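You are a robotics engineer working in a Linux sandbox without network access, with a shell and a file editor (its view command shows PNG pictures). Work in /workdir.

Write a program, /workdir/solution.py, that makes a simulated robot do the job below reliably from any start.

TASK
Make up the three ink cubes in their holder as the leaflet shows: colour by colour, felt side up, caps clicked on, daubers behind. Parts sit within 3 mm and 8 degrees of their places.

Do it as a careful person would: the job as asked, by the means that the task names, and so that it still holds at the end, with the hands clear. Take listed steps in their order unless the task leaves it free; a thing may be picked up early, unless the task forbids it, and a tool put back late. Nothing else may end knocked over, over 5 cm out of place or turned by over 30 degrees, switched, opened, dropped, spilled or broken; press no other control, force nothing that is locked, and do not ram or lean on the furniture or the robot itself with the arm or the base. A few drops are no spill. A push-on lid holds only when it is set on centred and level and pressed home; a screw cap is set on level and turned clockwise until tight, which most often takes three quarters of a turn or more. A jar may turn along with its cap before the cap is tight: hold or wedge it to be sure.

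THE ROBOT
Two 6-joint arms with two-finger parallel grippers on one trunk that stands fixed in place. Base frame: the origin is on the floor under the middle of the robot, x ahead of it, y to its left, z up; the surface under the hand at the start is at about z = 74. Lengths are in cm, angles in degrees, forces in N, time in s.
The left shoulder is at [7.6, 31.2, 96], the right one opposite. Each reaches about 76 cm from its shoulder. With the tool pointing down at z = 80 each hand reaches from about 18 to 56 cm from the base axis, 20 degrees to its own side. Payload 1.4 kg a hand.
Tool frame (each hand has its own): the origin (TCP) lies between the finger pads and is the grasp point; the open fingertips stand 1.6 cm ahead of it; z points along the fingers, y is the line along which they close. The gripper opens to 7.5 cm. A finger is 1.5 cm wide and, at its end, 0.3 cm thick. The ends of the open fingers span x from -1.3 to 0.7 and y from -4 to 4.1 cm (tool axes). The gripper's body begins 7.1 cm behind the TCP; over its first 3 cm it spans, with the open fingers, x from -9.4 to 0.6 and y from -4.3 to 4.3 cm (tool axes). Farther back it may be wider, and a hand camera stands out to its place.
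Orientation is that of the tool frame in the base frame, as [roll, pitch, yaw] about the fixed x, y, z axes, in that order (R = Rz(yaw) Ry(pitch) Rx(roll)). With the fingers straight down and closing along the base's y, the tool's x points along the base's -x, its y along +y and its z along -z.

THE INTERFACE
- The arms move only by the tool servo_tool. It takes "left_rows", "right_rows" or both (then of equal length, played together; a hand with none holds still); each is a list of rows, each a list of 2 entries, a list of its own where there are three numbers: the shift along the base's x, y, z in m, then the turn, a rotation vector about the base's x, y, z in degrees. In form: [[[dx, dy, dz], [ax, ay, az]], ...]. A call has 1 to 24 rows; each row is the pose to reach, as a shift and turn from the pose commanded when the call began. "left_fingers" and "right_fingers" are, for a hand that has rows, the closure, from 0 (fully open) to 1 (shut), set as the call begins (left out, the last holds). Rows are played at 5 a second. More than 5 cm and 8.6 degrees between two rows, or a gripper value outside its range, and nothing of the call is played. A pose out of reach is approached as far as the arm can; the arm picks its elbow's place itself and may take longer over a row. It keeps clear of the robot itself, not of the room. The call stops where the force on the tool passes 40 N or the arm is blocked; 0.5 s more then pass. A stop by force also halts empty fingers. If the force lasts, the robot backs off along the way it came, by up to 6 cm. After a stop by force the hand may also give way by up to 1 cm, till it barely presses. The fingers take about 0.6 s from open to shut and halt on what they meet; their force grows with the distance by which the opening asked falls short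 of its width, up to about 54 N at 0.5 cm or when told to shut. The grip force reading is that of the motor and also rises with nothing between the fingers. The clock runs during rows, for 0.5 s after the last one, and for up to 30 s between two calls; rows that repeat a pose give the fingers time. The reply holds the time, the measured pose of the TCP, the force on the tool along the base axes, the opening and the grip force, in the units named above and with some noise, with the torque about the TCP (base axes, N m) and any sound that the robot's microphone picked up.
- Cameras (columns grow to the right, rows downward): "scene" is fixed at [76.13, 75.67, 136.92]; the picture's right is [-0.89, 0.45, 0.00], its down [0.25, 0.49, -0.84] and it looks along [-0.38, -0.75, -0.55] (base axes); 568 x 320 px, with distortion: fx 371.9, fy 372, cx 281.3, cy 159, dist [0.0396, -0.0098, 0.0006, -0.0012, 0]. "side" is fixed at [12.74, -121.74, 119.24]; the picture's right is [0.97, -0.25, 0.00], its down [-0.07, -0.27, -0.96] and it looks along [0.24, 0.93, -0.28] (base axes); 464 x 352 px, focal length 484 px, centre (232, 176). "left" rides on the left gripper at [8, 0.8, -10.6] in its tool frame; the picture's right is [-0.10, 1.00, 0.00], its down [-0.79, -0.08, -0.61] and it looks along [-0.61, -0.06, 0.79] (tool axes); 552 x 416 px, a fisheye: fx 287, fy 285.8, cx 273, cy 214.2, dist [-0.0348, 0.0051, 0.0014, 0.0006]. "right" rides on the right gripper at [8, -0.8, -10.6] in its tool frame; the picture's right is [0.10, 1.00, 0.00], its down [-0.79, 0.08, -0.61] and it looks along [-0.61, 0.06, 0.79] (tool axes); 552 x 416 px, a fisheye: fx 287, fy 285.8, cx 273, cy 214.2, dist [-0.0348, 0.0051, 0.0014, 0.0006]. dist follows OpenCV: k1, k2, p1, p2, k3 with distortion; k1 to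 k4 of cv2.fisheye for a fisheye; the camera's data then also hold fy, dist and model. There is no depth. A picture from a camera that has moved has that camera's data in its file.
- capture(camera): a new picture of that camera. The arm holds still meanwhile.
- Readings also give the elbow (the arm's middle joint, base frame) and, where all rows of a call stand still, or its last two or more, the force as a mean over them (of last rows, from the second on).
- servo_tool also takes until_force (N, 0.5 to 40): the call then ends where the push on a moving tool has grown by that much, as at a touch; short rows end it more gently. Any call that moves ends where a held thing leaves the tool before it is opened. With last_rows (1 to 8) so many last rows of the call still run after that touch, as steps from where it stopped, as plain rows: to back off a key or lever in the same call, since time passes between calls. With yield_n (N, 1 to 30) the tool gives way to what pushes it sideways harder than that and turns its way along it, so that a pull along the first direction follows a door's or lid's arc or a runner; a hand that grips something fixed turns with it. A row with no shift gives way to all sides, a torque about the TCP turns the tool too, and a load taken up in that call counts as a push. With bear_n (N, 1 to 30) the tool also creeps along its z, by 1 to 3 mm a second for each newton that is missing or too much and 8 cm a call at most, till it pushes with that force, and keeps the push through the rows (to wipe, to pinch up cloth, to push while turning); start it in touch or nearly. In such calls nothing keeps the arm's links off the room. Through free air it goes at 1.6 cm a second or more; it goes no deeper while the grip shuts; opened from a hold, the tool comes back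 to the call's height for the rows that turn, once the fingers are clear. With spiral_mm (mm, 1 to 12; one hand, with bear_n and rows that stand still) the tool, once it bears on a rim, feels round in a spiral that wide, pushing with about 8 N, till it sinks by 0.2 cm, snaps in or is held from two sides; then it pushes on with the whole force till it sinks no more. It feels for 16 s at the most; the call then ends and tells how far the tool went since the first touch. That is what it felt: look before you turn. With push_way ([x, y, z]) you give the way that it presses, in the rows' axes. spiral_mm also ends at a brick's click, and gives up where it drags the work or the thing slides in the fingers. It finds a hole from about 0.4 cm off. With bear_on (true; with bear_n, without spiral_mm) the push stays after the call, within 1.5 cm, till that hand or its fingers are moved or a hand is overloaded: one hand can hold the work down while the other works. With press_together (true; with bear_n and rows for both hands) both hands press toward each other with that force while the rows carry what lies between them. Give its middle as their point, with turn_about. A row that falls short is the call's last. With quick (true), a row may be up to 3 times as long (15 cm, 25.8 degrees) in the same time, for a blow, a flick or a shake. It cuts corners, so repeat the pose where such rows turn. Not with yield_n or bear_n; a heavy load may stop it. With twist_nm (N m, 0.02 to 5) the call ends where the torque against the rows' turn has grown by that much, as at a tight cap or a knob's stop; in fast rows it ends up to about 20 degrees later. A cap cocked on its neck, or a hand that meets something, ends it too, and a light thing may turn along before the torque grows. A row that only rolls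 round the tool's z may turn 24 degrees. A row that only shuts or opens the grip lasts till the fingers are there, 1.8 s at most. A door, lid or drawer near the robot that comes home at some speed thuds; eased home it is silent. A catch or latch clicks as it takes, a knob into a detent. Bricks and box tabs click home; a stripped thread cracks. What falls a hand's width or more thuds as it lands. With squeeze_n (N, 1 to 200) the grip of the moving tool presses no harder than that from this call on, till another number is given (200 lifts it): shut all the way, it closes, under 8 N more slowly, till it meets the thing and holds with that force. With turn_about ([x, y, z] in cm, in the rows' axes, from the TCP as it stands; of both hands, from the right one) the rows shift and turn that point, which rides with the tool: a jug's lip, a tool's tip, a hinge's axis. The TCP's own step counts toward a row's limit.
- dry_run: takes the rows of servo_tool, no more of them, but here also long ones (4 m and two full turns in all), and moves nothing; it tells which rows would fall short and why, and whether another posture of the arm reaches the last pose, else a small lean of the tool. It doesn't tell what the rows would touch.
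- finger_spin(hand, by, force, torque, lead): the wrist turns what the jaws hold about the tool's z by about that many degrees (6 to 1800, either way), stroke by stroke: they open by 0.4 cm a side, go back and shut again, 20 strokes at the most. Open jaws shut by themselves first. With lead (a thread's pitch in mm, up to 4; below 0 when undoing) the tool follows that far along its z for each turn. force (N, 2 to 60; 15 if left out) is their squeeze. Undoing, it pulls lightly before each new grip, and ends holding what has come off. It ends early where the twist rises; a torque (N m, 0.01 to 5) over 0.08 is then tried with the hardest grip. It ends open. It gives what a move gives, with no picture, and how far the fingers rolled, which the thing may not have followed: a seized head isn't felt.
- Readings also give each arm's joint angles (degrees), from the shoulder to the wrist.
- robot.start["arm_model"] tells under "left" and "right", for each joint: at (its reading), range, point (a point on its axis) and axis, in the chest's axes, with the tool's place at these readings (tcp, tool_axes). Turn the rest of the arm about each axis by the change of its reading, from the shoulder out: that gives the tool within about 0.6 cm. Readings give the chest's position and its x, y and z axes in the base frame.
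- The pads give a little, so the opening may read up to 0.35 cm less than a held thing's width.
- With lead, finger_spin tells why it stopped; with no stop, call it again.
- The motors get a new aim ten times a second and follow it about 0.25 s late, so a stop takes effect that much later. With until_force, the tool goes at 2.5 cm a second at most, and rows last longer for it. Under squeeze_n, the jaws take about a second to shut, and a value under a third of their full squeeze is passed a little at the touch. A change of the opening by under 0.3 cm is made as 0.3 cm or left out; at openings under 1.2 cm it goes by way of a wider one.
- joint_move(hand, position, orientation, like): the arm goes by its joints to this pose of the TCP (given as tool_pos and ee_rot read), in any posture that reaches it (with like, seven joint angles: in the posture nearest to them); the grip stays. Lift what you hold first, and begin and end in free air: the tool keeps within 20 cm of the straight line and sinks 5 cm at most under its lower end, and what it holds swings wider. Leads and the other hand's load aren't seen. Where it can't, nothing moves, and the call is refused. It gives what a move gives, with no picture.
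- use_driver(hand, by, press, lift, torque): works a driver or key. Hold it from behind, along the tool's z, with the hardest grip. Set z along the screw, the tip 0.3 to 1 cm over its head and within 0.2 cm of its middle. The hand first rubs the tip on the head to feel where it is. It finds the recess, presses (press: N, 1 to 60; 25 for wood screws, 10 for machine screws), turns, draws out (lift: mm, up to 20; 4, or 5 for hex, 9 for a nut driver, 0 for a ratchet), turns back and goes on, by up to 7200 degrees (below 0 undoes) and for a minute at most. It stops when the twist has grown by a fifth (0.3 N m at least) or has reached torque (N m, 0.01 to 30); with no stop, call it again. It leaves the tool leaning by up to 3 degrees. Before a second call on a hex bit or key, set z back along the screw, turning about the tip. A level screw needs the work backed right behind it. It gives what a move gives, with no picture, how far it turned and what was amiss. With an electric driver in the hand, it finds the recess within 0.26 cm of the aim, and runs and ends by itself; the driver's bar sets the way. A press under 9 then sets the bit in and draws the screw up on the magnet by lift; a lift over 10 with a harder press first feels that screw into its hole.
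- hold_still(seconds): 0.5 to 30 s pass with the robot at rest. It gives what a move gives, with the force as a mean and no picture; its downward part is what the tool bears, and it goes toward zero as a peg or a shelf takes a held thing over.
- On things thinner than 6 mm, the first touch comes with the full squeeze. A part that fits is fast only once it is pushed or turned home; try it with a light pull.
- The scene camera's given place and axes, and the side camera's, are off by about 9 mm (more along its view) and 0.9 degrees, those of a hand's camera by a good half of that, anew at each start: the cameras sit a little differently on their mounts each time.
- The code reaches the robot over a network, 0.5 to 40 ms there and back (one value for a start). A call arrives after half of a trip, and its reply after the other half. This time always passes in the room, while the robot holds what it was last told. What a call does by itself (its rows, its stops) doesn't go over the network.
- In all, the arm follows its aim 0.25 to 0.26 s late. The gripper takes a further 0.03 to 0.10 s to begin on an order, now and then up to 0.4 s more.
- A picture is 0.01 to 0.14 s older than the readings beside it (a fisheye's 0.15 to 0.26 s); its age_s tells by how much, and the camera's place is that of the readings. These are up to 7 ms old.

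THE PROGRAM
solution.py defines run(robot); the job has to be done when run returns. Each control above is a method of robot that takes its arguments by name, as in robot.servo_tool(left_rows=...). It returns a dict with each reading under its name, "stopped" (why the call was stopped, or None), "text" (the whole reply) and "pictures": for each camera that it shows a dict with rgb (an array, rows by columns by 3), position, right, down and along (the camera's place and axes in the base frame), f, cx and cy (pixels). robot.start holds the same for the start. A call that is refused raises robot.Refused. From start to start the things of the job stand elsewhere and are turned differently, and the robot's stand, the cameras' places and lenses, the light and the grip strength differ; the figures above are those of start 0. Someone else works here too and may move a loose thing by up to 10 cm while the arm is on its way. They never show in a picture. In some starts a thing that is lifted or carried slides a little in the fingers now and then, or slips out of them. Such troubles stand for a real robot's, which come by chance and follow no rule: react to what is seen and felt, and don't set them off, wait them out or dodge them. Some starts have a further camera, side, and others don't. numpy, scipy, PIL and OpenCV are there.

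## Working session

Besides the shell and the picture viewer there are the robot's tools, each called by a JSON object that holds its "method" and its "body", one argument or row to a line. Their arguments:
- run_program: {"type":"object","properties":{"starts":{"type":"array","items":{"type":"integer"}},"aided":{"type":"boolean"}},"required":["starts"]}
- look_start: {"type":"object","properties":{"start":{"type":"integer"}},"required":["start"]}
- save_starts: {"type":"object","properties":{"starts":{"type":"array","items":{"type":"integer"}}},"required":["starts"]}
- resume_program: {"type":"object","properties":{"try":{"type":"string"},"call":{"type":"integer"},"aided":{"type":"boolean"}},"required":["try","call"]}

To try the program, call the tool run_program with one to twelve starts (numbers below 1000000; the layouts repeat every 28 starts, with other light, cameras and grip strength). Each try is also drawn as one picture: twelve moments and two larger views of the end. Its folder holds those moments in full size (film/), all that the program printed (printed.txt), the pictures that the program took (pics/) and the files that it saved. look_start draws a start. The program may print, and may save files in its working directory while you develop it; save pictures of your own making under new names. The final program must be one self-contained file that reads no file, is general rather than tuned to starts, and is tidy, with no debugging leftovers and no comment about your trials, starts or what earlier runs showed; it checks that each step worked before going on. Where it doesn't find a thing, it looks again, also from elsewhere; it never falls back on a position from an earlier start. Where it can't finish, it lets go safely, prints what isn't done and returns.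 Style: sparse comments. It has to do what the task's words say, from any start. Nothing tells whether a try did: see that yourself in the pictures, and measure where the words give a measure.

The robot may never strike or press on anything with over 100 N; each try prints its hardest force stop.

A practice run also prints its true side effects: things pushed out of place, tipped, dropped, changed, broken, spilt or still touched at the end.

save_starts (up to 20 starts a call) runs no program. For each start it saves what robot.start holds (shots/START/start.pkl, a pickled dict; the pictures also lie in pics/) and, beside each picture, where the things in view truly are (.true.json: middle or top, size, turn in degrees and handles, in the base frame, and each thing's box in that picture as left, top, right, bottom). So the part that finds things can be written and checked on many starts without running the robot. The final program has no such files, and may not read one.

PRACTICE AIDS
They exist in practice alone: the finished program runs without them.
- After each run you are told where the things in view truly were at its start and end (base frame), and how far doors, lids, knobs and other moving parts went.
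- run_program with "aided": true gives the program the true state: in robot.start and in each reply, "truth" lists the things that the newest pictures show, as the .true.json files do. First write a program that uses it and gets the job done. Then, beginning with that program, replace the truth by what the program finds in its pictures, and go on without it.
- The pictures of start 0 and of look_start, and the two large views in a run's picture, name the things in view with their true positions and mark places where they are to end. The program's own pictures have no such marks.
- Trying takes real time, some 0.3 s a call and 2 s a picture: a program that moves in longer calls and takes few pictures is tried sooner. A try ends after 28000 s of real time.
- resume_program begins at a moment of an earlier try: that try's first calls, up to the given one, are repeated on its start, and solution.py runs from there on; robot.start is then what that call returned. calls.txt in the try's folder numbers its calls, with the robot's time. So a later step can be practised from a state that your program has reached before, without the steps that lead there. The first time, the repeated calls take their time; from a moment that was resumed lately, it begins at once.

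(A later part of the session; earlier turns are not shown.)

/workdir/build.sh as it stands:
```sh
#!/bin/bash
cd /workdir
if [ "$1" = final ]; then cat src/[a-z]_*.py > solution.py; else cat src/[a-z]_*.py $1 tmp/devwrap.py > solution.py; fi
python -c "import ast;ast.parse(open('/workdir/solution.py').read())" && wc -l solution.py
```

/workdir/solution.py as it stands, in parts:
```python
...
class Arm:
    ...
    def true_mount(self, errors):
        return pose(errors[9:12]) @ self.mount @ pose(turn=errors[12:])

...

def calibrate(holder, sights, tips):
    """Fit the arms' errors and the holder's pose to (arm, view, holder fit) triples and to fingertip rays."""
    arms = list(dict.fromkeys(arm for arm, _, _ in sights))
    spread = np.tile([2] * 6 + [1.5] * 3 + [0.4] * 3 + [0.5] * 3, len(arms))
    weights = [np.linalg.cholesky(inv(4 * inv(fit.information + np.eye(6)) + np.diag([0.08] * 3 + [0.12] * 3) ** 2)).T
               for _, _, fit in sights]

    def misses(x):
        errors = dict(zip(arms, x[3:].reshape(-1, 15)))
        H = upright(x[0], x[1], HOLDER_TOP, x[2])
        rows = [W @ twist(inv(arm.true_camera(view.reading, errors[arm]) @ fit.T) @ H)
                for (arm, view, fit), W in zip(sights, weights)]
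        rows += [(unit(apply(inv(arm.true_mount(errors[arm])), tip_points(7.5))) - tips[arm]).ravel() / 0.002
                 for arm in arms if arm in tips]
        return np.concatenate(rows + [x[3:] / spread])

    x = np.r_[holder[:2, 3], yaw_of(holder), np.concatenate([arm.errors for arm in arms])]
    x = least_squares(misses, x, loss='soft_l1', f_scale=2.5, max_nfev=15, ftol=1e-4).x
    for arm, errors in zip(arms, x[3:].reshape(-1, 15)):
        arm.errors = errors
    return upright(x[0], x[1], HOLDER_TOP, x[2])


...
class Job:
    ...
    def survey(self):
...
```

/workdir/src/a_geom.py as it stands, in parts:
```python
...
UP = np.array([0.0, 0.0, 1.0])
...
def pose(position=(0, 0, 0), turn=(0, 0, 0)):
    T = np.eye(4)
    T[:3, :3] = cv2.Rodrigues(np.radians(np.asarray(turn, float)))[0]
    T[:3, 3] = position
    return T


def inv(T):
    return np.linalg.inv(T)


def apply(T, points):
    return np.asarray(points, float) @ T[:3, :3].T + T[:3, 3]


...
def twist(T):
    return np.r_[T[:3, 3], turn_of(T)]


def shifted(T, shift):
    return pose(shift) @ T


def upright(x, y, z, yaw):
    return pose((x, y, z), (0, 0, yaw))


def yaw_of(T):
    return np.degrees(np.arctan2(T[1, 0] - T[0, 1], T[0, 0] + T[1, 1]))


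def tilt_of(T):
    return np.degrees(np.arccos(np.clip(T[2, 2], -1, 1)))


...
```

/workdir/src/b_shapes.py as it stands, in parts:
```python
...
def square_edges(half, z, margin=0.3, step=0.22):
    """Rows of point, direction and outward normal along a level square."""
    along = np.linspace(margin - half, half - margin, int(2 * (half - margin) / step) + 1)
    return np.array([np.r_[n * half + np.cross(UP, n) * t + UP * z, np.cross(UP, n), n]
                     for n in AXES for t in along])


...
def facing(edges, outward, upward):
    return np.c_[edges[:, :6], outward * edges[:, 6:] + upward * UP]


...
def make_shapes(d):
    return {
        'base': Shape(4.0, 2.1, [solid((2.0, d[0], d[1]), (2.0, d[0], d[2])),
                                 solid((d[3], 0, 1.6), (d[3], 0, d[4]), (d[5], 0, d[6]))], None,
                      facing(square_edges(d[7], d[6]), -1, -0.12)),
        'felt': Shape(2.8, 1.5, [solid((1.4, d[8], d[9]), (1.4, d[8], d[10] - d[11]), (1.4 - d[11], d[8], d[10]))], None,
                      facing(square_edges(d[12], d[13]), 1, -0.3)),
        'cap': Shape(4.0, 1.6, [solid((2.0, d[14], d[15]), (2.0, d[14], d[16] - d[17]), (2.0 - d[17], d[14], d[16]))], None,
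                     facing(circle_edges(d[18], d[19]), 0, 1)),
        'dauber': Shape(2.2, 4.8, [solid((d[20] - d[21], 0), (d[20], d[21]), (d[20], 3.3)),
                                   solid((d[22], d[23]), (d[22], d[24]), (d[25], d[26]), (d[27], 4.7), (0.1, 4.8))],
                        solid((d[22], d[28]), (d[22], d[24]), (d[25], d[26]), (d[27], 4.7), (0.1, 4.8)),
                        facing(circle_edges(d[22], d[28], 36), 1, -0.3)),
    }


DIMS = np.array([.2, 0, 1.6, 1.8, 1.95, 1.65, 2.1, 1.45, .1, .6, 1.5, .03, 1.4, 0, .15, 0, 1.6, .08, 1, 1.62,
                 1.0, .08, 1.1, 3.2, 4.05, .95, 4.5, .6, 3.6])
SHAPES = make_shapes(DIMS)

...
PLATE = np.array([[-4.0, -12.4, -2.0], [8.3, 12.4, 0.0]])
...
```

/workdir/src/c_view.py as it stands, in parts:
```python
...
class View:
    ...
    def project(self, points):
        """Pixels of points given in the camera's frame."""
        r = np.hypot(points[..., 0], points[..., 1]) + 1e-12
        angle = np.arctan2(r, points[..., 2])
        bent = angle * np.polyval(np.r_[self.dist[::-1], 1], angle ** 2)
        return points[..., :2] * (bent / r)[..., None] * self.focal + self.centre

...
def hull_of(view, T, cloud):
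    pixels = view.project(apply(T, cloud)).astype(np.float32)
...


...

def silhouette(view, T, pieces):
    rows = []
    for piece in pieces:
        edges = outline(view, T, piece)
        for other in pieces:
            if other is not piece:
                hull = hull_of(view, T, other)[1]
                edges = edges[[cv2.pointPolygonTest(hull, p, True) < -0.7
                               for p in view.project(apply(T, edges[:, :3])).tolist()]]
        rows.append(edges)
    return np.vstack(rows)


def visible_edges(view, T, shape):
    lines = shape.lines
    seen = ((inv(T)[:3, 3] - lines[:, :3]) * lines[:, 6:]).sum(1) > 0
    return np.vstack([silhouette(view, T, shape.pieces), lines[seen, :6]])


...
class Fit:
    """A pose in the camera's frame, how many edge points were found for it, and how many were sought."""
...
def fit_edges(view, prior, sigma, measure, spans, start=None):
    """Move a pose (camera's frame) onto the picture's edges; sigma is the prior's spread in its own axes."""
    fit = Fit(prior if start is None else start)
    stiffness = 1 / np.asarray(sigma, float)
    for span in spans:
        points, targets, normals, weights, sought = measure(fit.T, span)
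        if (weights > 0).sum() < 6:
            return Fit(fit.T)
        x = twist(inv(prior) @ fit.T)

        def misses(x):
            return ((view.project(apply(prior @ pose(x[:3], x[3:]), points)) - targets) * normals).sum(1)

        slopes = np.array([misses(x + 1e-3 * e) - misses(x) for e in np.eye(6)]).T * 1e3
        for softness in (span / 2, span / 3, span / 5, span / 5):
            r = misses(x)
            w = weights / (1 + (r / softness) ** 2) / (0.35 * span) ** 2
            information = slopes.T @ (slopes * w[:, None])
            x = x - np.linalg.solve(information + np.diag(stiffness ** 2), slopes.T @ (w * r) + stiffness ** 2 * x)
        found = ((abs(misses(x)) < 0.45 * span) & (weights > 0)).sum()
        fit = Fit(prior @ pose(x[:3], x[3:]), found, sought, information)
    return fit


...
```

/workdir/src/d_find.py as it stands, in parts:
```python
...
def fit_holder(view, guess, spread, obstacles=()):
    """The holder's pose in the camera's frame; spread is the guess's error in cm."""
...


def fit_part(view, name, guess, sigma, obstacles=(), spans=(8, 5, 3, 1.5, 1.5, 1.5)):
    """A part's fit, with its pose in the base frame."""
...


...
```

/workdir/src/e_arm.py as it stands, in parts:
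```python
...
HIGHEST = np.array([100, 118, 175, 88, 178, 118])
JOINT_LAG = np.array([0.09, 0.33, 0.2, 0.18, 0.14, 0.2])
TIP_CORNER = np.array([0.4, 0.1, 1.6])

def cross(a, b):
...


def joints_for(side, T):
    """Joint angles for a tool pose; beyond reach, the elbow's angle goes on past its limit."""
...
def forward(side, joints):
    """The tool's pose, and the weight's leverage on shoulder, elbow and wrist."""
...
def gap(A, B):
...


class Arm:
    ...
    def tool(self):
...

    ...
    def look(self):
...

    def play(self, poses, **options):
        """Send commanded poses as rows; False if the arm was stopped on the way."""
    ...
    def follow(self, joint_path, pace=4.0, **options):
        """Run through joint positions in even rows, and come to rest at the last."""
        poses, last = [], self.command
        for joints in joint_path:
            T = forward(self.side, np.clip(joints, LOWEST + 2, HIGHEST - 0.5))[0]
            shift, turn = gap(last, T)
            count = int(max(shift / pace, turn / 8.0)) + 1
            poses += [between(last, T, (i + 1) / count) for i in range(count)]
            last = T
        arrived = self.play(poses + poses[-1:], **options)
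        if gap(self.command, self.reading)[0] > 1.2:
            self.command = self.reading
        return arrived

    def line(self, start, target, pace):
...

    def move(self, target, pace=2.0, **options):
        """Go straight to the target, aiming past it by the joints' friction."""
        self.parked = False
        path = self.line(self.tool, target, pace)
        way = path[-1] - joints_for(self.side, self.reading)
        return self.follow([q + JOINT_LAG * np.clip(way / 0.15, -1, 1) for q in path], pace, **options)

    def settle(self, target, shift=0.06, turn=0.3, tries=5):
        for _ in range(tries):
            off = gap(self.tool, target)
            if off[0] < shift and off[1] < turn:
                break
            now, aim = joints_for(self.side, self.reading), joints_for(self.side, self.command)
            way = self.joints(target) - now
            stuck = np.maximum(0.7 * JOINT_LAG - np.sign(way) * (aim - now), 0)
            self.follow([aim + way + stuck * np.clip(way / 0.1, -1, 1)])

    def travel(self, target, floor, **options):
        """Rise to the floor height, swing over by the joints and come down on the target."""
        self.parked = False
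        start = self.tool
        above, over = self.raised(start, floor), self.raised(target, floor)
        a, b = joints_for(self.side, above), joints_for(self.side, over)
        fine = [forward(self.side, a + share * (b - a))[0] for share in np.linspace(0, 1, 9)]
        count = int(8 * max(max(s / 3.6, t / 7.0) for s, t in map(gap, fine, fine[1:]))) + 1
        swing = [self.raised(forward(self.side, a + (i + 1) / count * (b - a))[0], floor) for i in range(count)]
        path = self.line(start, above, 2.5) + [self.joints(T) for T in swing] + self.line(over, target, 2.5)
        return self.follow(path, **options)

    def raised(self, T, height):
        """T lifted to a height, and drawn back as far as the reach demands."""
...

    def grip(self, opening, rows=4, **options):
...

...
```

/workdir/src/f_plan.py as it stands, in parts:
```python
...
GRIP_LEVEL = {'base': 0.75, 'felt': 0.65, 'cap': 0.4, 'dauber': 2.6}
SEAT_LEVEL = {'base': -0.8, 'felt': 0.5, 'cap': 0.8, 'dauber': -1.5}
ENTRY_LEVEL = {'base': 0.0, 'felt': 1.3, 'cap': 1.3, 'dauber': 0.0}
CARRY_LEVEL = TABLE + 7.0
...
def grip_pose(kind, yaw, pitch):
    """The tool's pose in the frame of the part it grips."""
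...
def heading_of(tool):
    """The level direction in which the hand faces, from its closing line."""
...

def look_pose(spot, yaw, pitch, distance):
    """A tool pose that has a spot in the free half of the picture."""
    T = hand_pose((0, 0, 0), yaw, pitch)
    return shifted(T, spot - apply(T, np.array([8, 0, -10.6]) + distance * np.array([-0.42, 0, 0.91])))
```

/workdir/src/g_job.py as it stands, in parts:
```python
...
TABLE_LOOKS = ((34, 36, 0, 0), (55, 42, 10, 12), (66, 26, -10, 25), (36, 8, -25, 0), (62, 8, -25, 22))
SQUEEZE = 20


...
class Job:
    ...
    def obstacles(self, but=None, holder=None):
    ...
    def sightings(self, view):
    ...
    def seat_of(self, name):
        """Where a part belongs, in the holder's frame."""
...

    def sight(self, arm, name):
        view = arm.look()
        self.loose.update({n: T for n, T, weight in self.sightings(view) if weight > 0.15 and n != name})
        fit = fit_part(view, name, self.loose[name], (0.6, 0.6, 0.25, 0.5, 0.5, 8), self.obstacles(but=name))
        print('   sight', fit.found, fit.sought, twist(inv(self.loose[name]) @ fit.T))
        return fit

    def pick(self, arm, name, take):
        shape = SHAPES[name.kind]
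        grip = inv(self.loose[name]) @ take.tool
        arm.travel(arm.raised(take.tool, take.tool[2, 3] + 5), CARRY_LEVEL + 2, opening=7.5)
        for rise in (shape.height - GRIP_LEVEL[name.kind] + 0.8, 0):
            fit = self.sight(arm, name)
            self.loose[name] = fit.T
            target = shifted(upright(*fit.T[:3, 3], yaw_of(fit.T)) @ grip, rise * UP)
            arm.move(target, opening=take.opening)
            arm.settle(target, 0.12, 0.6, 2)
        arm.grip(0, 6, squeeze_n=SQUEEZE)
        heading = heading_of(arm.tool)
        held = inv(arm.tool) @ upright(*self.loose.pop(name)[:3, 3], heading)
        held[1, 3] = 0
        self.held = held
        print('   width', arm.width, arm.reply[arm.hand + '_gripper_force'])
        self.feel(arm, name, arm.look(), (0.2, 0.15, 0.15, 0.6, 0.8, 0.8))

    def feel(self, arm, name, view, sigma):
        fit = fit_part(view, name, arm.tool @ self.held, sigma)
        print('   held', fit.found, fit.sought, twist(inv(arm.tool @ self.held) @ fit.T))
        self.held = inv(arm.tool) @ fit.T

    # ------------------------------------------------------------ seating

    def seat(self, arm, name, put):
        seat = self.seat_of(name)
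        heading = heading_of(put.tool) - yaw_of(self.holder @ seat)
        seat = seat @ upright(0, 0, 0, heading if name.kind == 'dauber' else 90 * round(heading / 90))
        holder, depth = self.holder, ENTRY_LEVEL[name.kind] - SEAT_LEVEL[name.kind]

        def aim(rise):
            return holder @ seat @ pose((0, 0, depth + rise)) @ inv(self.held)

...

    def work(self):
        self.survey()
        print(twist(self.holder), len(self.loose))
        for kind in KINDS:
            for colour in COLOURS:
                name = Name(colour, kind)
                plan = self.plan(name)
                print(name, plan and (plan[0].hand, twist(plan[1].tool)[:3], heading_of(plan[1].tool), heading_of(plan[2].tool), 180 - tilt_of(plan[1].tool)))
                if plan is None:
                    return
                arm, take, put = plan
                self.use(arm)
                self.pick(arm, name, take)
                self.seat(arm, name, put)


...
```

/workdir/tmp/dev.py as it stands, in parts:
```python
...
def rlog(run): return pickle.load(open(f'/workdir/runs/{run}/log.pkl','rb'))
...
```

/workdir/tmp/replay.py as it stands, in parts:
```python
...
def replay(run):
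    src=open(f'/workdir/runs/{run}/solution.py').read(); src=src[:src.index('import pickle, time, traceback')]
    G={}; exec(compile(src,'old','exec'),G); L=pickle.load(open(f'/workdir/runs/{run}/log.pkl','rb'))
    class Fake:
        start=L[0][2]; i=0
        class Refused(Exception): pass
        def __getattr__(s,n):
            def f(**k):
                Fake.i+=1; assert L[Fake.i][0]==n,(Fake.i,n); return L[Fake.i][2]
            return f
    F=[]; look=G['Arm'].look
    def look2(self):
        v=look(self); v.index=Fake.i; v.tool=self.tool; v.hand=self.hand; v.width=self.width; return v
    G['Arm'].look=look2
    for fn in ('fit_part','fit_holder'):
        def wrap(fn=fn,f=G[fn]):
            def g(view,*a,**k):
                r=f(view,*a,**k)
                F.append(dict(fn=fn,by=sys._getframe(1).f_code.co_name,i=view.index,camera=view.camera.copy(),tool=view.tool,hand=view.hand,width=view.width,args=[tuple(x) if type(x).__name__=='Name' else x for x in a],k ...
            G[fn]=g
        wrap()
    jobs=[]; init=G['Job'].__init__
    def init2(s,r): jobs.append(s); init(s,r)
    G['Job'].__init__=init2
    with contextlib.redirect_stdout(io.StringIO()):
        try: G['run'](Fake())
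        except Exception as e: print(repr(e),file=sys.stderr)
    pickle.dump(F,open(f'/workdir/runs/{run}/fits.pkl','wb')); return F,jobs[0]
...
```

View /workdir/tmp/a.png

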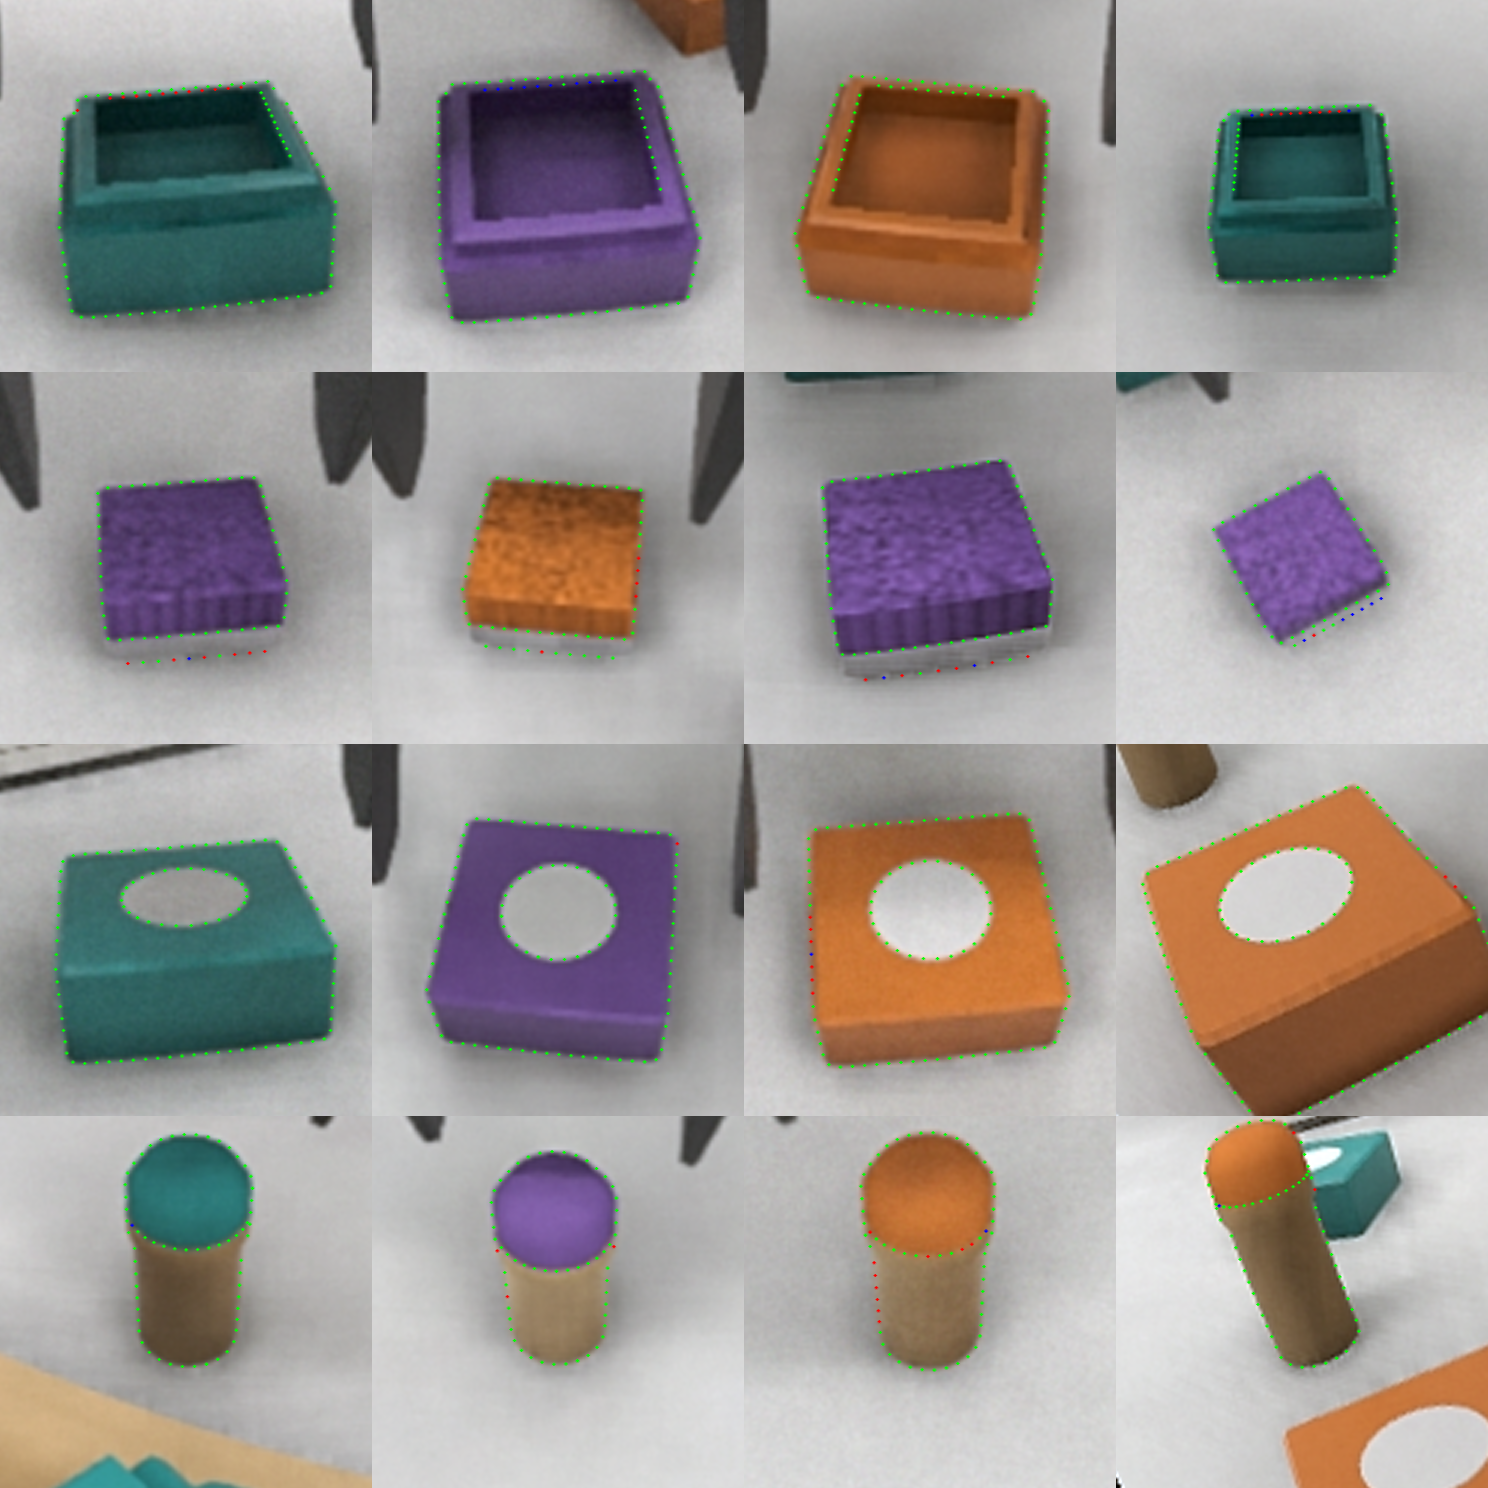

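```bash
cd /workdir/tmp && cat > tipcal.py <<'E'
from dev import *
import replay
for run in sys.argv[1:]:
    src=open(f'/workdir/runs/{run}/solution.py').read(); src=src[:src.index('import pickle, time, traceback')]
    G={}; exec(compile(src,'old','exec'),G); L=rlog(run)
    class Fake:
        start=L[0][2]; i=0
        def __getattr__(s,n):
            def f(**k): Fake.i+=1; return L[Fake.i][2]
            return f
    job=G['Job'](Fake()); cal=G['calibrate']; last=[]
    def cal2(*a): last[:]=a; return cal(*a)
    G['calibrate']=cal2; job.survey(); H,sights,tips=last[:3]
    a0=[a.errors.copy() for a in job.arms]; H0=job.holder; H=cal(H,sights,{},*last[3:])
    print(run,len(sights),H0[:2,3],H[:2,3])
    for a,e in zip(job.arms,a0):
        M=a.true_mount(a.errors); r=tips[a]@M[:3,:3].T; o=M[:3,3]
        P=o+r*((1.6-o[2])/r[:,2])[:,None]; t=(2*(3.75+.1))/(r[1,1]/r[1,2]-r[0,1]/r[0,2])
        print('  ',a.hand,e[9:],a.errors[9:],'tips at z=1.6',P[:,:2].ravel(),'z for width %.2f'%(o[2]+t))
E
python tipcal.py 008_start0
```

```text
008_start0 16 [46.83 -4.5 ] [46.55 -4.44]
   left [-0.76  0.16  0.81 -0.04 -0.26 -0.14] [-0.53  0.15  0.5  -0.2  -0.24 -0.17] tips at z=1.6 [ 0.4  -4.07  0.42  3.97] z for width 1.09
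   right [-0.83 -0.57 -0.05  0.07  0.08  0.14] [-0.6  -0.53  0.   -0.02 -0.03  0.27] tips at z=1.6 [ 0.67 -3.87  0.63  3.93] z for width 1.44
```

```bash
cd /workdir && python - <<'E'
import re
def sub(f,a,b,c=1):
    s=open(f).read(); assert a in s,(f,a); open(f,'w').write(s.replace(a,b) if c==0 else s.replace(a,b,c))
s=open('src/b_shapes.py').read()
a=s.index('DIMS = np.array'); b=s.index('SHAPES = make_shapes')
s=s[:a]+'''DIMS = np.array([0.24, 0.07, 1.6, 1.71, 2.04, 1.5, 2.1, 1.44, 0.12, 0.58, 1.5, 0.1, 1.4, 0.1, 0.23, -0.03, 1.65, 0.11, 0.99, 1.64,
                 0.99, 0.1, 1.1, 3.19, 4.18, 0.85, 4.6, 0.55, 3.61])
'''+s[b:]
s=s.replace("facing(square_edges(d[12], d[13]), 1, -0.3)","np.zeros((0, 9))")
open('src/b_shapes.py','w').write(s)
sub('src/c_view.py','''    lines = shape.lines
    seen = ((inv(T)[:3, 3] - lines[:, :3]) * lines[:, 6:]).sum(1) > 0
    return np.vstack([silhouette(view, T, shape.pieces), lines[seen, :6]])
''','''    lines = shape.lines[((inv(T)[:3, 3] - shape.lines[:, :3]) * shape.lines[:, 6:]).sum(1) > 0]
    inside = depth_in(view, T, np.vstack(shape.pieces), lines[:, :3]) > 3.5
    return np.vstack([silhouette(view, T, shape.pieces), lines[inside, :6]])
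''')
sub('src/c_view.py','''                hull = hull_of(view, T, other)[1]
                edges = edges[[cv2.pointPolygonTest(hull, p, True) < -0.7
                               for p in view.project(apply(T, edges[:, :3])).tolist()]]
''','''                edges = edges[depth_in(view, T, other, edges[:, :3]) < -0.7]
''')
sub('src/c_view.py','''def silhouette(''','''def depth_in(view, T, cloud, points):
    hull = hull_of(view, T, cloud)[1]
    return np.array([cv2.pointPolygonTest(hull, p, True) for p in view.project(apply(T, points)).tolist()])


def silhouette(''')
sub('src/c_view.py','''        if (weights > 0).sum() < 6:
            return Fit(fit.T)
''','''        if (weights > 0).sum() < 6:
            return Fit(fit.T, 0, sought)
''')
s=open('src/e_arm.py').read()
a=s.index('    def move(self'); b=s.index('    def travel(')
s=s[:a]+'''    def move(self, target, pace=2.0, **options):
        """Go straight to the target, aiming past it by the joints' friction."""
        self.parked = False
        path = self.line(self.tool, target, pace)
        way = path[-1] - joints_for(self.side, self.reading)
        return self.follow([q + JOINT_LAG * np.clip(way / 0.5, -1, 1) for q in path], pace, **options)

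    def settle(self, target, shift, turn, tries=6):
        """Every move ends a little off by chance, so go on until one ends near enough."""
        for _ in range(tries):
            off = gap(self.tool, target)
            if off[0] < shift and off[1] < turn:
                break
            now, aim = joints_for(self.side, self.reading), joints_for(self.side, self.command)
            self.follow([aim + 0.6 * (self.joints(target) - now)])

    def pressing(self, T, force, point):
        """The joint aim at which the soft arm, held at T, pushes on a point with a force."""
        joints, point = self.joints(T), apply(inv(T), point)
        places = np.array([apply(forward(self.side, joints + 0.01 * e)[0], point) for e in np.eye(7, 6)])
        levers = (places[:6] - places[6]) / np.radians(0.01) / 100
        return joints + np.degrees(levers @ force / STIFFNESS)

'''+s[b:]
s=s.replace("TIP_CORNER =","STIFFNESS = np.array([75, 75, 75, 11, 11, 11])\nTIP_CORNER =")
s=s.replace('''        arrived = self.play(poses + poses[-1:], **options)
        if gap(self.command, self.reading)[0] > 1.2:
            self.command = self.reading
        return arrived
''','''        return self.play(poses + poses[-1:], **options)
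''').replace("JOINT_LAG = np.array([0.09, 0.33, 0.2, 0.18, 0.14, 0.2])","JOINT_LAG = np.array([0.08, 0.35, 0.15, 0.1, 0.1, 0.15])")
open('src/e_arm.py','w').write(s)

s=open('src/g_job.py').read()
a=s.index('    def sight(self'); b=s.index('    def work(self')
s=s[:a]+'''    def sight(self, arm, name):
        view = arm.look()
        self.loose.update({n: T for n, T, weight in self.sightings(view) if weight > 0.15})
        fit = fit_part(view, name, self.loose[name], (0.6, 0.6, 0.25, 0.5, 0.5, 8), self.obstacles(but=name))
        self.loose[name] = upright(*fit.T[:3, 3], yaw_of(fit.T))
        return fit

    def pick(self, arm, name, take):
        shape = SHAPES[name.kind]
        heading, pitch = heading_of(take.tool), 180 - tilt_of(take.tool)
        arm.travel(arm.raised(take.tool, take.tool[2, 3] + 5), CARRY_LEVEL + 2, opening=7.5)
        for rise in (shape.height - GRIP_LEVEL[name.kind] + 0.8, 0):
            fit = self.sight(arm, name)
            part = facing_way(name.kind, self.loose[name], heading)
            target = shifted(part @ grip_pose(name.kind, 0, pitch), rise * UP)
            arm.move(target, opening=take.opening)
            arm.settle(target, 0.15, 0.8)
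        arm.grip(0, 6, squeeze_n=SQUEEZE)
        self.loose.pop(name)
        self.held = inv(arm.tool) @ upright(*part[:3, 3], heading_of(arm.tool))
        self.held[1, 3] = 0
        print('   width', arm.width, fit.found, fit.sought)
        self.feel(arm, name, arm.look(), (0.2, 0.15, 0.1, 0.5, 0.5, 0.8))

    def feel(self, arm, name, view, sigma):
        fit = fit_part(view, name, arm.tool @ self.held, sigma)
        print('   held', fit.found, fit.sought, twist(inv(arm.tool @ self.held) @ fit.T))
        self.held = inv(arm.tool) @ fit.T

    # ------------------------------------------------------------ seating

    def seat(self, arm, name, put):
        seat = facing_way(name.kind, self.seat_of(name), heading_of(put.tool) - yaw_of(self.holder))
        holder, depth = self.holder, ENTRY_LEVEL[name.kind] - SEAT_LEVEL[name.kind]
        hover = holder @ seat @ pose((0, 0, depth + 1.8)) @ inv(self.held)
        arm.travel(hover, CARRY_LEVEL - (arm.tool @ self.held)[2, 3] + arm.tool[2, 3])
        view = arm.look()
        self.feel(arm, name, view, (0.05, 0.05, 0.05, 0.3, 0.3, 0.3))
        fit = fit_holder(view, holder, 0.5, self.obstacles(holder=holder) + [(arm.tool @ self.held, SHAPES[name.kind].box)])
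        print('   holder', fit.found, fit.sought, twist(inv(holder) @ view.camera @ fit.T))
        holder = view.camera @ fit.T
        self.insert(arm, name, holder @ seat, depth)
        arm.look()
        arm.grip(put.opening)
        arm.move(shifted(arm.tool, 4 * UP))
        view = arm.look()
        holder = view.camera @ fit_holder(view, holder, 0.2, self.obstacles(holder=holder) + [(holder @ seat, SHAPES[name.kind].box)]).T
        fit = fit_part(view, name, holder @ seat, (0.2, 0.2, 0.3, 3, 3, 3), [(holder, PLATE)])
        print('   seated', fit.found, fit.sought, twist(inv(holder @ seat) @ fit.T))
        self.seated[name] = seat

    def insert(self, arm, name, seat, depth):
        """Dip one corner into the opening, draw it against two walls, and stand the part up as it sinks."""
        half, tilt, inset, pull = DIP[name.kind]
        way = np.sign(inv(self.holder)[:2, :2] @ ((6, 30 * arm.side) - seat[:2, 3]))
        way = inv(seat)[:3, :3] @ self.holder[:3, :3] @ np.r_[way, 0]

        def tool_at(inset, level, tilt):
            part = pose(way * (half - inset) + level * UP, tilt * cross(UP, way)) @ pose(-way * half)
            return seat @ part @ inv(self.held)

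        def push(*steps):
            path = [arm.pressing(tool_at(*place), seat[:3, :3] @ (way * side - UP * down), apply(seat, place[1] * UP))
                    for *place, side, down in steps]
            arm.follow(path, 0.5 if len(steps) < 9 else 3)
            part = inv(seat) @ arm.tool @ self.held
            print('   push', twist(part), 'corner', apply(part, way * half) - way * half - (0, 0, depth), arm.force)

        start = tool_at(inset, depth + 0.25, tilt)
        arm.move(start)
        arm.settle(start, 0.12, 0.6)
        print('   start', twist(inv(start @ self.held) @ arm.tool @ self.held))
        push((inset, depth - 0.2, tilt, 0, 1.2))
        push((0, depth - 0.3, tilt, pull, 1.5))
        push((0, depth - 0.55, tilt / 2, pull, 2.5), (0, 0, 0, pull / 2, 3), (0, 0, 0, 0, 4))
        if name.kind == 'cap':
            for force in (10, 18, 26, 33):
                push(*[(0, 0, 0, 0, force)] * 1)
        part = inv(seat) @ arm.tool @ self.held
        arm.follow([arm.joints(arm.tool)], 2)

'''+s[b:]
s=s.replace("SQUEEZE = 20\n","""SQUEEZE = 30
# half width, tilt about each axis, distance kept from the walls, and pull against them (N)
DIP = {'base': (2.0, 5, 0.3, 1.6), 'felt': (1.4, 6, 0.28, 1.2), 'cap': (0, 0, 0, 0), 'dauber': (0.7, 7, 0.25, 1.2)}
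""")
open('src/g_job.py','w').write(s)
sub('src/f_plan.py','def look_pose(','''def facing_way(kind, T, heading):
    """The same part, with its x axis on the side nearest to a heading."""
    turn = heading - yaw_of(T)
    return T @ upright(0, 0, 0, turn if kind == 'dauber' else 90 * round(turn / 90))


def look_pose(''')
E
./build.sh
```

```text
1081 solution.py
```

{"method": "run_program", "body": {
  "starts": [0],
  "aided": true
}}

```text
start 0: the program ran to its end; ended at 500 s after 375 calls; force stops 1, the hardest at 40 N; side effects: none; picture: runs/011_start0/film.png
truly, at the start (base frame, cm): orange cube base middle [42.3, -41.5, 75.0], turned 44.0 degrees; orange felt insert middle [57.5, -22.2, 74.7], turned 8.0 degrees; orange ink dauber middle [49.3, 17.0, 76.4], turned -2.0 degrees; purple cube base middle [35.8, 19.8, 75.0], turned -6.0 degrees; purple felt insert middle [45.5, 26.5, 74.7], turned 116.0 degrees; purple ink dauber middle [54.3, -27.4, 76.4], turned -81.0 degrees; teal cube base middle [53.1, 30.2, 75.0], turned 111.0 degrees; teal felt insert middle [39.7, 6.7, 74.7], turned -32.0 degrees; teal ink dauber middle [58.4, -9.1, 76.4], turned 4.0 degrees; orange cube cap middle [42.1, 14.6, 74.8], turned -79.0 degrees; purple cube cap middle [33.5, -18.5, 74.8], turned -119.0 degrees; teal cube cap middle [57.3, 17.1, 74.8], turned -111.0 degrees
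truly, at the end (base frame, cm): orange cube base middle [46.8, 2.5, 76.3], turned 90.0 degrees; orange felt insert middle [46.7, 2.5, 77.4], turned 0.0 degrees; orange ink dauber middle [52.6, 2.4, 77.7], turned 12.0 degrees; purple cube base middle [46.8, -5.1, 76.3], turned 0.0 degrees; purple felt insert middle [46.7, -5.1, 77.4], turned 90.0 degrees; purple ink dauber middle [52.6, -5.0, 77.7], turned -81.0 degrees; teal cube base middle [46.7, -12.5, 76.3], turned 90.0 degrees; teal felt insert middle [46.7, -12.4, 77.4], turned 180.0 degrees; teal ink dauber middle [52.6, -12.5, 77.7], turned -12.0 degrees; orange cube cap middle [46.8, 2.5, 77.7], turned -90.0 degrees; purple cube cap middle [46.8, -5.1, 77.7], turned -180.0 degrees; teal cube cap middle [46.7, -12.5, 77.7], turned -90.0 degrees; ink cube leaflet middle [78.3, 0.5, 87.3], turned -87.0 degrees
[-0.60  1.20  4.10]
  !! 339 None ['stops so far: 5, the hardest at 40 N']
   push [-0.01  0.05  0.68 -0.31  0.26 -0.21] corner [-0.02  0.05 -0.81] [-0.30 -0.30 10.20]
  !! 340 None ['stops so far: 5, the hardest at 40 N']
  !! 342 None ['stops so far: 5, the hardest at 40 N']
  !! 343 None ['stops so far: 5, the hardest at 40 N']
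   seated 39 42 [0.04 0.00 0.77 0.07 0.88 0.27]
Name(colour='orange', kind='dauber') ('left', array([48.49, 17.64, 78.27]), np.float64(-14.999999999999996), np.float64(0.6318444270167267), np.float64(20.0))
  !! 345 None ['stops so far: 5, the hardest at 40 N']
  !! 346 None ['stops so far: 5, the hardest at 40 N']
  !! 348 None ['stops so far: 5, the hardest at 40 N']
  !! 349 None ['stops so far: 5, the hardest at 40 N']
  !! 350 None ['stops so far: 5, the hardest at 40 N']
  !! 351 None ['stops so far: 5, the hardest at 40 N']
  !! 353 None ['stops so far: 5, the hardest at 40 N']
  !! 354 None ['stops so far: 5, the hardest at 40 N']
  !! 355 None ['stops so far: 5, the hardest at 40 N']
  !! 356 None ['stops so far: 5, the hardest at 40 N']
  !! 357 None ['stops so far: 5, the hardest at 40 N']
   width 2.15 55 60
   held 45 53 [-0.06 -0.03  0.10  0.05  0.08 -0.00]
  !! 359 None ['stops so far: 5, the hardest at 40 N']
   held 44 55 [ 0.03  0.00 -0.01  0.07 -0.11 -0.00]
   holder 107 109 [ 0.03  0.12 -0.13  0.25  0.15  0.11]
  !! 361 None ['stops so far: 5, the hardest at 40 N']
  !! 362 None ['stops so far: 5, the hardest at 40 N']
  !! 363 None ['stops so far: 5, the hardest at 40 N']
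  !! 364 None ['stops so far: 5, the hardest at 40 N']
  !! 365 None ['stops so far: 5, the hardest at 40 N']
  !! 366 None ['stops so far: 5, the hardest at 40 N']
  !! 367 None ['stops so far: 5, the hardest at 40 N']
   start [-0.19  0.14 -0.20  0.12  0.34 -0.17]
  !! 368 None ['stops so far: 5, the hardest at 40 N']
   push [ 0.06  0.00  0.88 -6.59 -6.58  0.34] corner [ 0.07 -0.01 -0.78] [-2.00  0.40  3.80]
  !! 369 None ['stops so far: 5, the hardest at 40 N']
   push [ 0.04  0.08  0.88 -6.45 -7.08  0.34] corner [ 0.05  0.07 -0.78] [ 0.70 -0.40  3.60]
  !! 370 None ['stops so far: 5, the hardest at 40 N']
   push [ 0.06 -0.02  0.57  0.18 -0.15  0.17] corner [ 0.05 -0.03 -0.93] [-1.90  1.10  8.80]
  !! 371 None ['stops so far: 5, the hardest at 40 N']
  !! 373 None ['stops so far: 5, the hardest at 40 N']
  !! 374 None ['stops so far: 5, the hardest at 40 N']
   seated 21 42 [-0.02 -0.07  0.44 -0.32 -0.42 -0.26]
calls 376 pics 93 cpu 10
```

```bash
cd /workdir && sed 's/np.float64//g' runs/011_start0/printed.txt | cut -c1-130 | head -110
```

```text
[46.82 -4.51 76.00  0.00  0.00  0.63] 12
Name(colour='teal', kind='base') ('left', array([52.23, 30.75, 76.35]), (18.0), (0.6318444270167267), (35.0))
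   width 3.89 85 85
   held 61 61 [ 0.02 -0.02  0.02  0.18 -0.68 -0.04]
   held 53 63 [ 0.02  0.00  0.01 -0.00  0.26  0.02]
   holder 287 287 [-0.07 -0.03  0.18 -0.01  0.10  0.16]
   start [-0.06  0.10  0.02  0.27  0.02  0.08]
   push [-0.04  0.05  0.40 -4.21 -4.19  0.02] corner [-0.03  0.04 -0.70] [-0.40  0.00  0.90]
   push [-0.17  0.04  0.40 -4.87 -4.76 -0.15] corner [-0.15  0.03 -0.74] [ 2.50 -2.00  1.60]
   push [-0.07  0.07  0.02  0.40  0.08  0.00] corner [-0.07  0.07 -0.76] [-0.80  0.00  5.20]
   seated 24 47 [-0.10 -0.08  0.16  1.81  1.34  4.65]
Name(colour='purple', kind='base') ('left', array([35.36, 20.24, 76.42]), (-3.0000000000000004), (0.6318444270167267), (15.0))
   width 3.96 86 86
   held 63 63 [ 0.01 -0.02 -0.02  0.16 -0.13 -0.09]
   held 58 66 [-0.01  0.01  0.02  0.09  0.06 -0.09]
   holder 234 236 [-0.02 -0.04 -0.04  0.13  0.17 -0.05]
   start [-0.09  0.09 -0.04  0.26  0.24  0.05]
   push [ 0.05 -0.02  0.83 -4.57 -4.45  0.02] corner [ 0.06 -0.03 -0.28] [ 0.10  0.00 -0.10]
   push [-0.09  0.16  0.50 -4.65 -4.86 -0.03] corner [-0.07  0.15 -0.63] [ 1.50 -2.70  1.50]
   push [-0.12  0.06  0.12  0.03  0.29 -0.08] corner [-0.11  0.06 -0.67] [-0.50 -0.90  4.90]
   seated 44 58 [-0.28 -0.27  0.38 -0.79  0.66 -0.51]
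Name(colour='orange', kind='base') ('right', array([ 42.71, -41.17,  76.42]), (-45.000000000000014), (0.6318444270167267), (15.0))
   width 3.96 82 83
   held 62 67 [-0.03  0.02  0.02 -0.33 -0.04 -0.14]
   held 60 71 [-0.05 -0.02 -0.08 -0.00 -0.06  0.07]
   holder 178 179 [ 0.09 -0.08  0.01  0.04 -0.07 -0.21]
   start [-0.05  0.02 -0.07  0.18  0.12  0.09]
   push [ 0.11  0.30  1.09  4.91 -4.77  0.12] corner [ 0.13  0.31 -0.05] [-0.60 -0.40  2.80]
   push [-0.23 -0.08  0.66  4.72 -4.79 -0.04] corner [-0.22 -0.06 -0.47] [1.10 1.30 2.60]
   push [-0.19  0.03  0.29  0.18  0.34  0.10] corner [-0.19  0.02 -0.50] [-0.10 -0.70  5.80]
   seated 48 58 [-0.22  0.24  0.38  1.45 -1.11 -0.52]
Name(colour='teal', kind='felt') ('right', array([39.72,  6.98, 76.25]), (147.00000000000003), (0.6318444270167267), (0.0))
   width 2.71 51 51
   held 7 7 [ 0.02  0.00  0.01  0.01 -0.02 -0.01]
   held 33 34 [-0.00  0.01  0.00 -0.00  0.03 -0.02]
   holder 180 189 [ 0.07 -0.14 -0.07 -0.11  0.00 -0.02]
   start [ 0.02 -0.03 -0.01 -0.10  0.12  0.28]
   push [ 0.22  0.27  0.93  5.78 -6.02  0.08] corner [ 0.24  0.29 -0.16] [-0.30 -0.90  2.10]
   push [-0.14 -0.14  0.69  5.48 -5.72  0.06] corner [-0.13 -0.13 -0.39] [2.00 1.90 2.70]
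   push [-0.13  0.00  0.42  0.32  0.20  0.07] corner [-0.13 -0.00 -0.38] [0.80 0.40 5.40]
   seated 36 45 [ 0.02 -0.05  0.23  2.30 -1.91  1.02]
Name(colour='purple', kind='felt') ('left', array([44.32, 27.57, 76.32]), (24.000000000000004), (0.6318444270167267), (20.0))
   width 2.71 52 52
   held 34 34 [-0.05 -0.04  0.00 -0.00 -0.11 -0.02]
   held 35 37 [-0.01  0.01  0.00 -0.02 -0.01 -0.00]
   holder 171 171 [ 0.01  0.05 -0.01  0.03  0.01  0.05]
   start [-0.11 -0.01 -0.04 -0.02  0.01  0.11]
   push [-0.02 -0.05  0.74 -5.54 -5.53 -0.03] corner [-0.00 -0.07 -0.33] [-0.70  0.40  1.50]
   push [-0.16  0.23  0.75 -5.42 -5.84  0.09] corner [-0.15  0.22 -0.32] [ 0.80 -1.30  1.80]
   push [-0.30 -0.04  0.37  0.10  0.21 -0.31] corner [-0.29 -0.04 -0.42] [-3.30  2.50  4.60]
   seated 42 46 [ 0.09  0.08  0.11  0.17 -0.64  0.25]
Name(colour='orange', kind='felt') ('right', array([ 57.53, -21.67,  76.32]), (6.000000000000001), (0.6318444270167267), (15.0))
   width 2.71 45 50
   held 35 38 [ 0.22  0.05  0.24 -0.15 -0.44  0.17]
   held 36 38 [-0.01 -0.03  0.02  0.02 -0.10  0.02]
   holder 164 164 [ 0.10 -0.05 -0.01  0.13 -0.11 -0.20]
   start [ 0.03  0.01 -0.05 -0.03 -0.12  0.01]
   push [ 0.15  0.22  0.98  5.91 -5.89  0.16] corner [ 0.17  0.23 -0.10] [-0.10 -0.20  2.30]
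   push [-0.11 -0.22  0.58  5.44 -5.59  0.10] corner [-0.10 -0.21 -0.49] [1.00 2.00 1.70]
   push [-0.18 -0.01  0.29 -0.01  0.44  0.13] corner [-0.18 -0.01 -0.50] [0.30 0.00 6.30]
   seated 36 45 [ 0.17  0.01 -0.01  0.25 -1.22 -0.35]
Name(colour='teal', kind='cap') ('left', array([56.56, 18.18, 76.00]), (-18.000000000000014), (0.6318444270167267), (35.0))
   width 3.96 101 102
   held 59 59 [-0.01 -0.03  0.04  0.33  0.03  0.15]
   held 44 44 [-0.02  0.01  0.02  0.09  0.19 -0.06]
   holder 125 127 [ 0.03  0.03  0.14 -0.13 -0.03  0.14]
   start [-0.05 -0.03  0.07  0.02  0.13  0.05]
   push [-0.04  0.13  0.16  0.18  0.14 -0.04] corner [-0.04  0.13 -0.34] [-2.10  3.50  0.60]
   push [-0.10  0.03  0.21  0.26  0.24 -0.08] corner [-0.10  0.03 -0.29] [ 0.10 -0.50  1.00]
   push [-0.15  0.01  0.08  0.02  0.03 -0.16] corner [-0.15  0.01 -0.42] [ 0.00 -1.00  5.20]
   push [-0.22  0.07 -0.17  0.17  0.34 -0.13] corner [-0.22  0.07 -0.67] [-0.80 -0.30 10.20]
  !! 196 None ['heard: snap']
   push [-0.49  0.18 -0.58  0.72  0.86 -0.22] corner [-0.49  0.18 -1.08] [-0.30  0.60 18.80]
  !! 197 stopped in row 13 (left hand): the arm was blocked; the commanded pose is now the measured one ['stops so far: 1', 'stopp
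   push [-0.09  0.01  0.06  0.41 -1.27  0.04] corner [-0.09  0.01 -0.44] [-2.70  3.50  1.30]
  !! 198 stopped in row 24 (left hand): the arm was blocked; the commanded pose is now the measured one ['stops so far: 2', 'stopp
   push [-0.08 -0.04  0.15 -0.48 -1.21  0.10] corner [-0.08 -0.04 -0.35] [ 0.30 -0.10 -0.20]
  !! 199 None ['stops so far: 2']
  !! 201 None ['stops so far: 2']
  !! 202 None ['stops so far: 2']
   seated 76 97 [-0.02  0.08  0.12  0.58 -0.32  0.05]
Name(colour='purple', kind='cap') ('right', array([ 33.73, -18.42,  76.04]), (66.0), (0.6318444270167267), (5.0))
  !! 204 None ['stops so far: 2']
  !! 205 None ['stops so far: 2']
  !! 206 None ['stops so far: 2']
  !! 208 None ['stops so far: 2']
  !! 209 None ['stops so far: 2']
  !! 210 None ['stops so far: 2']
  !! 211 None ['stops so far: 2']
  !! 212 None ['stops so far: 2']
  !! 213 None ['stops so far: 2']
  !! 215 None ['stops so far: 2']
  !! 216 None ['stops so far: 2']
  !! 217 None ['stops so far: 2']
  !! 218 None ['stops so far: 2']
   width 3.96 101 101
   held 80 81 [-0.03  0.02  0.02  0.09 -0.05  0.20]
  !! 220 None ['stops so far: 2']
   held 81 81 [ 0.00 -0.00  0.00 -0.08 -0.08  0.15]
   holder 153 156 [ 0.01  0.12 -0.04  0.07 -0.19  0.21]
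  !! 222 None ['stops so far: 2']
  !! 223 None ['stops so far: 2']
  !! 224 None ['stops so far: 2']
  !! 225 None ['stops so far: 2']
  !! 226 None ['stops so far: 2']
  !! 227 None ['stops so far: 2']
  !! 228 None ['stops so far: 2']
   start [ 0.11  0.08  0.23  0.06 -0.24 -0.30]
  !! 229 None ['stops so far: 2']
   push [-0.09 -0.06  0.30 -0.44  0.15 -0.23] corner [-0.09 -0.06 -0.20] [ 0.30 -0.50  0.40]
```

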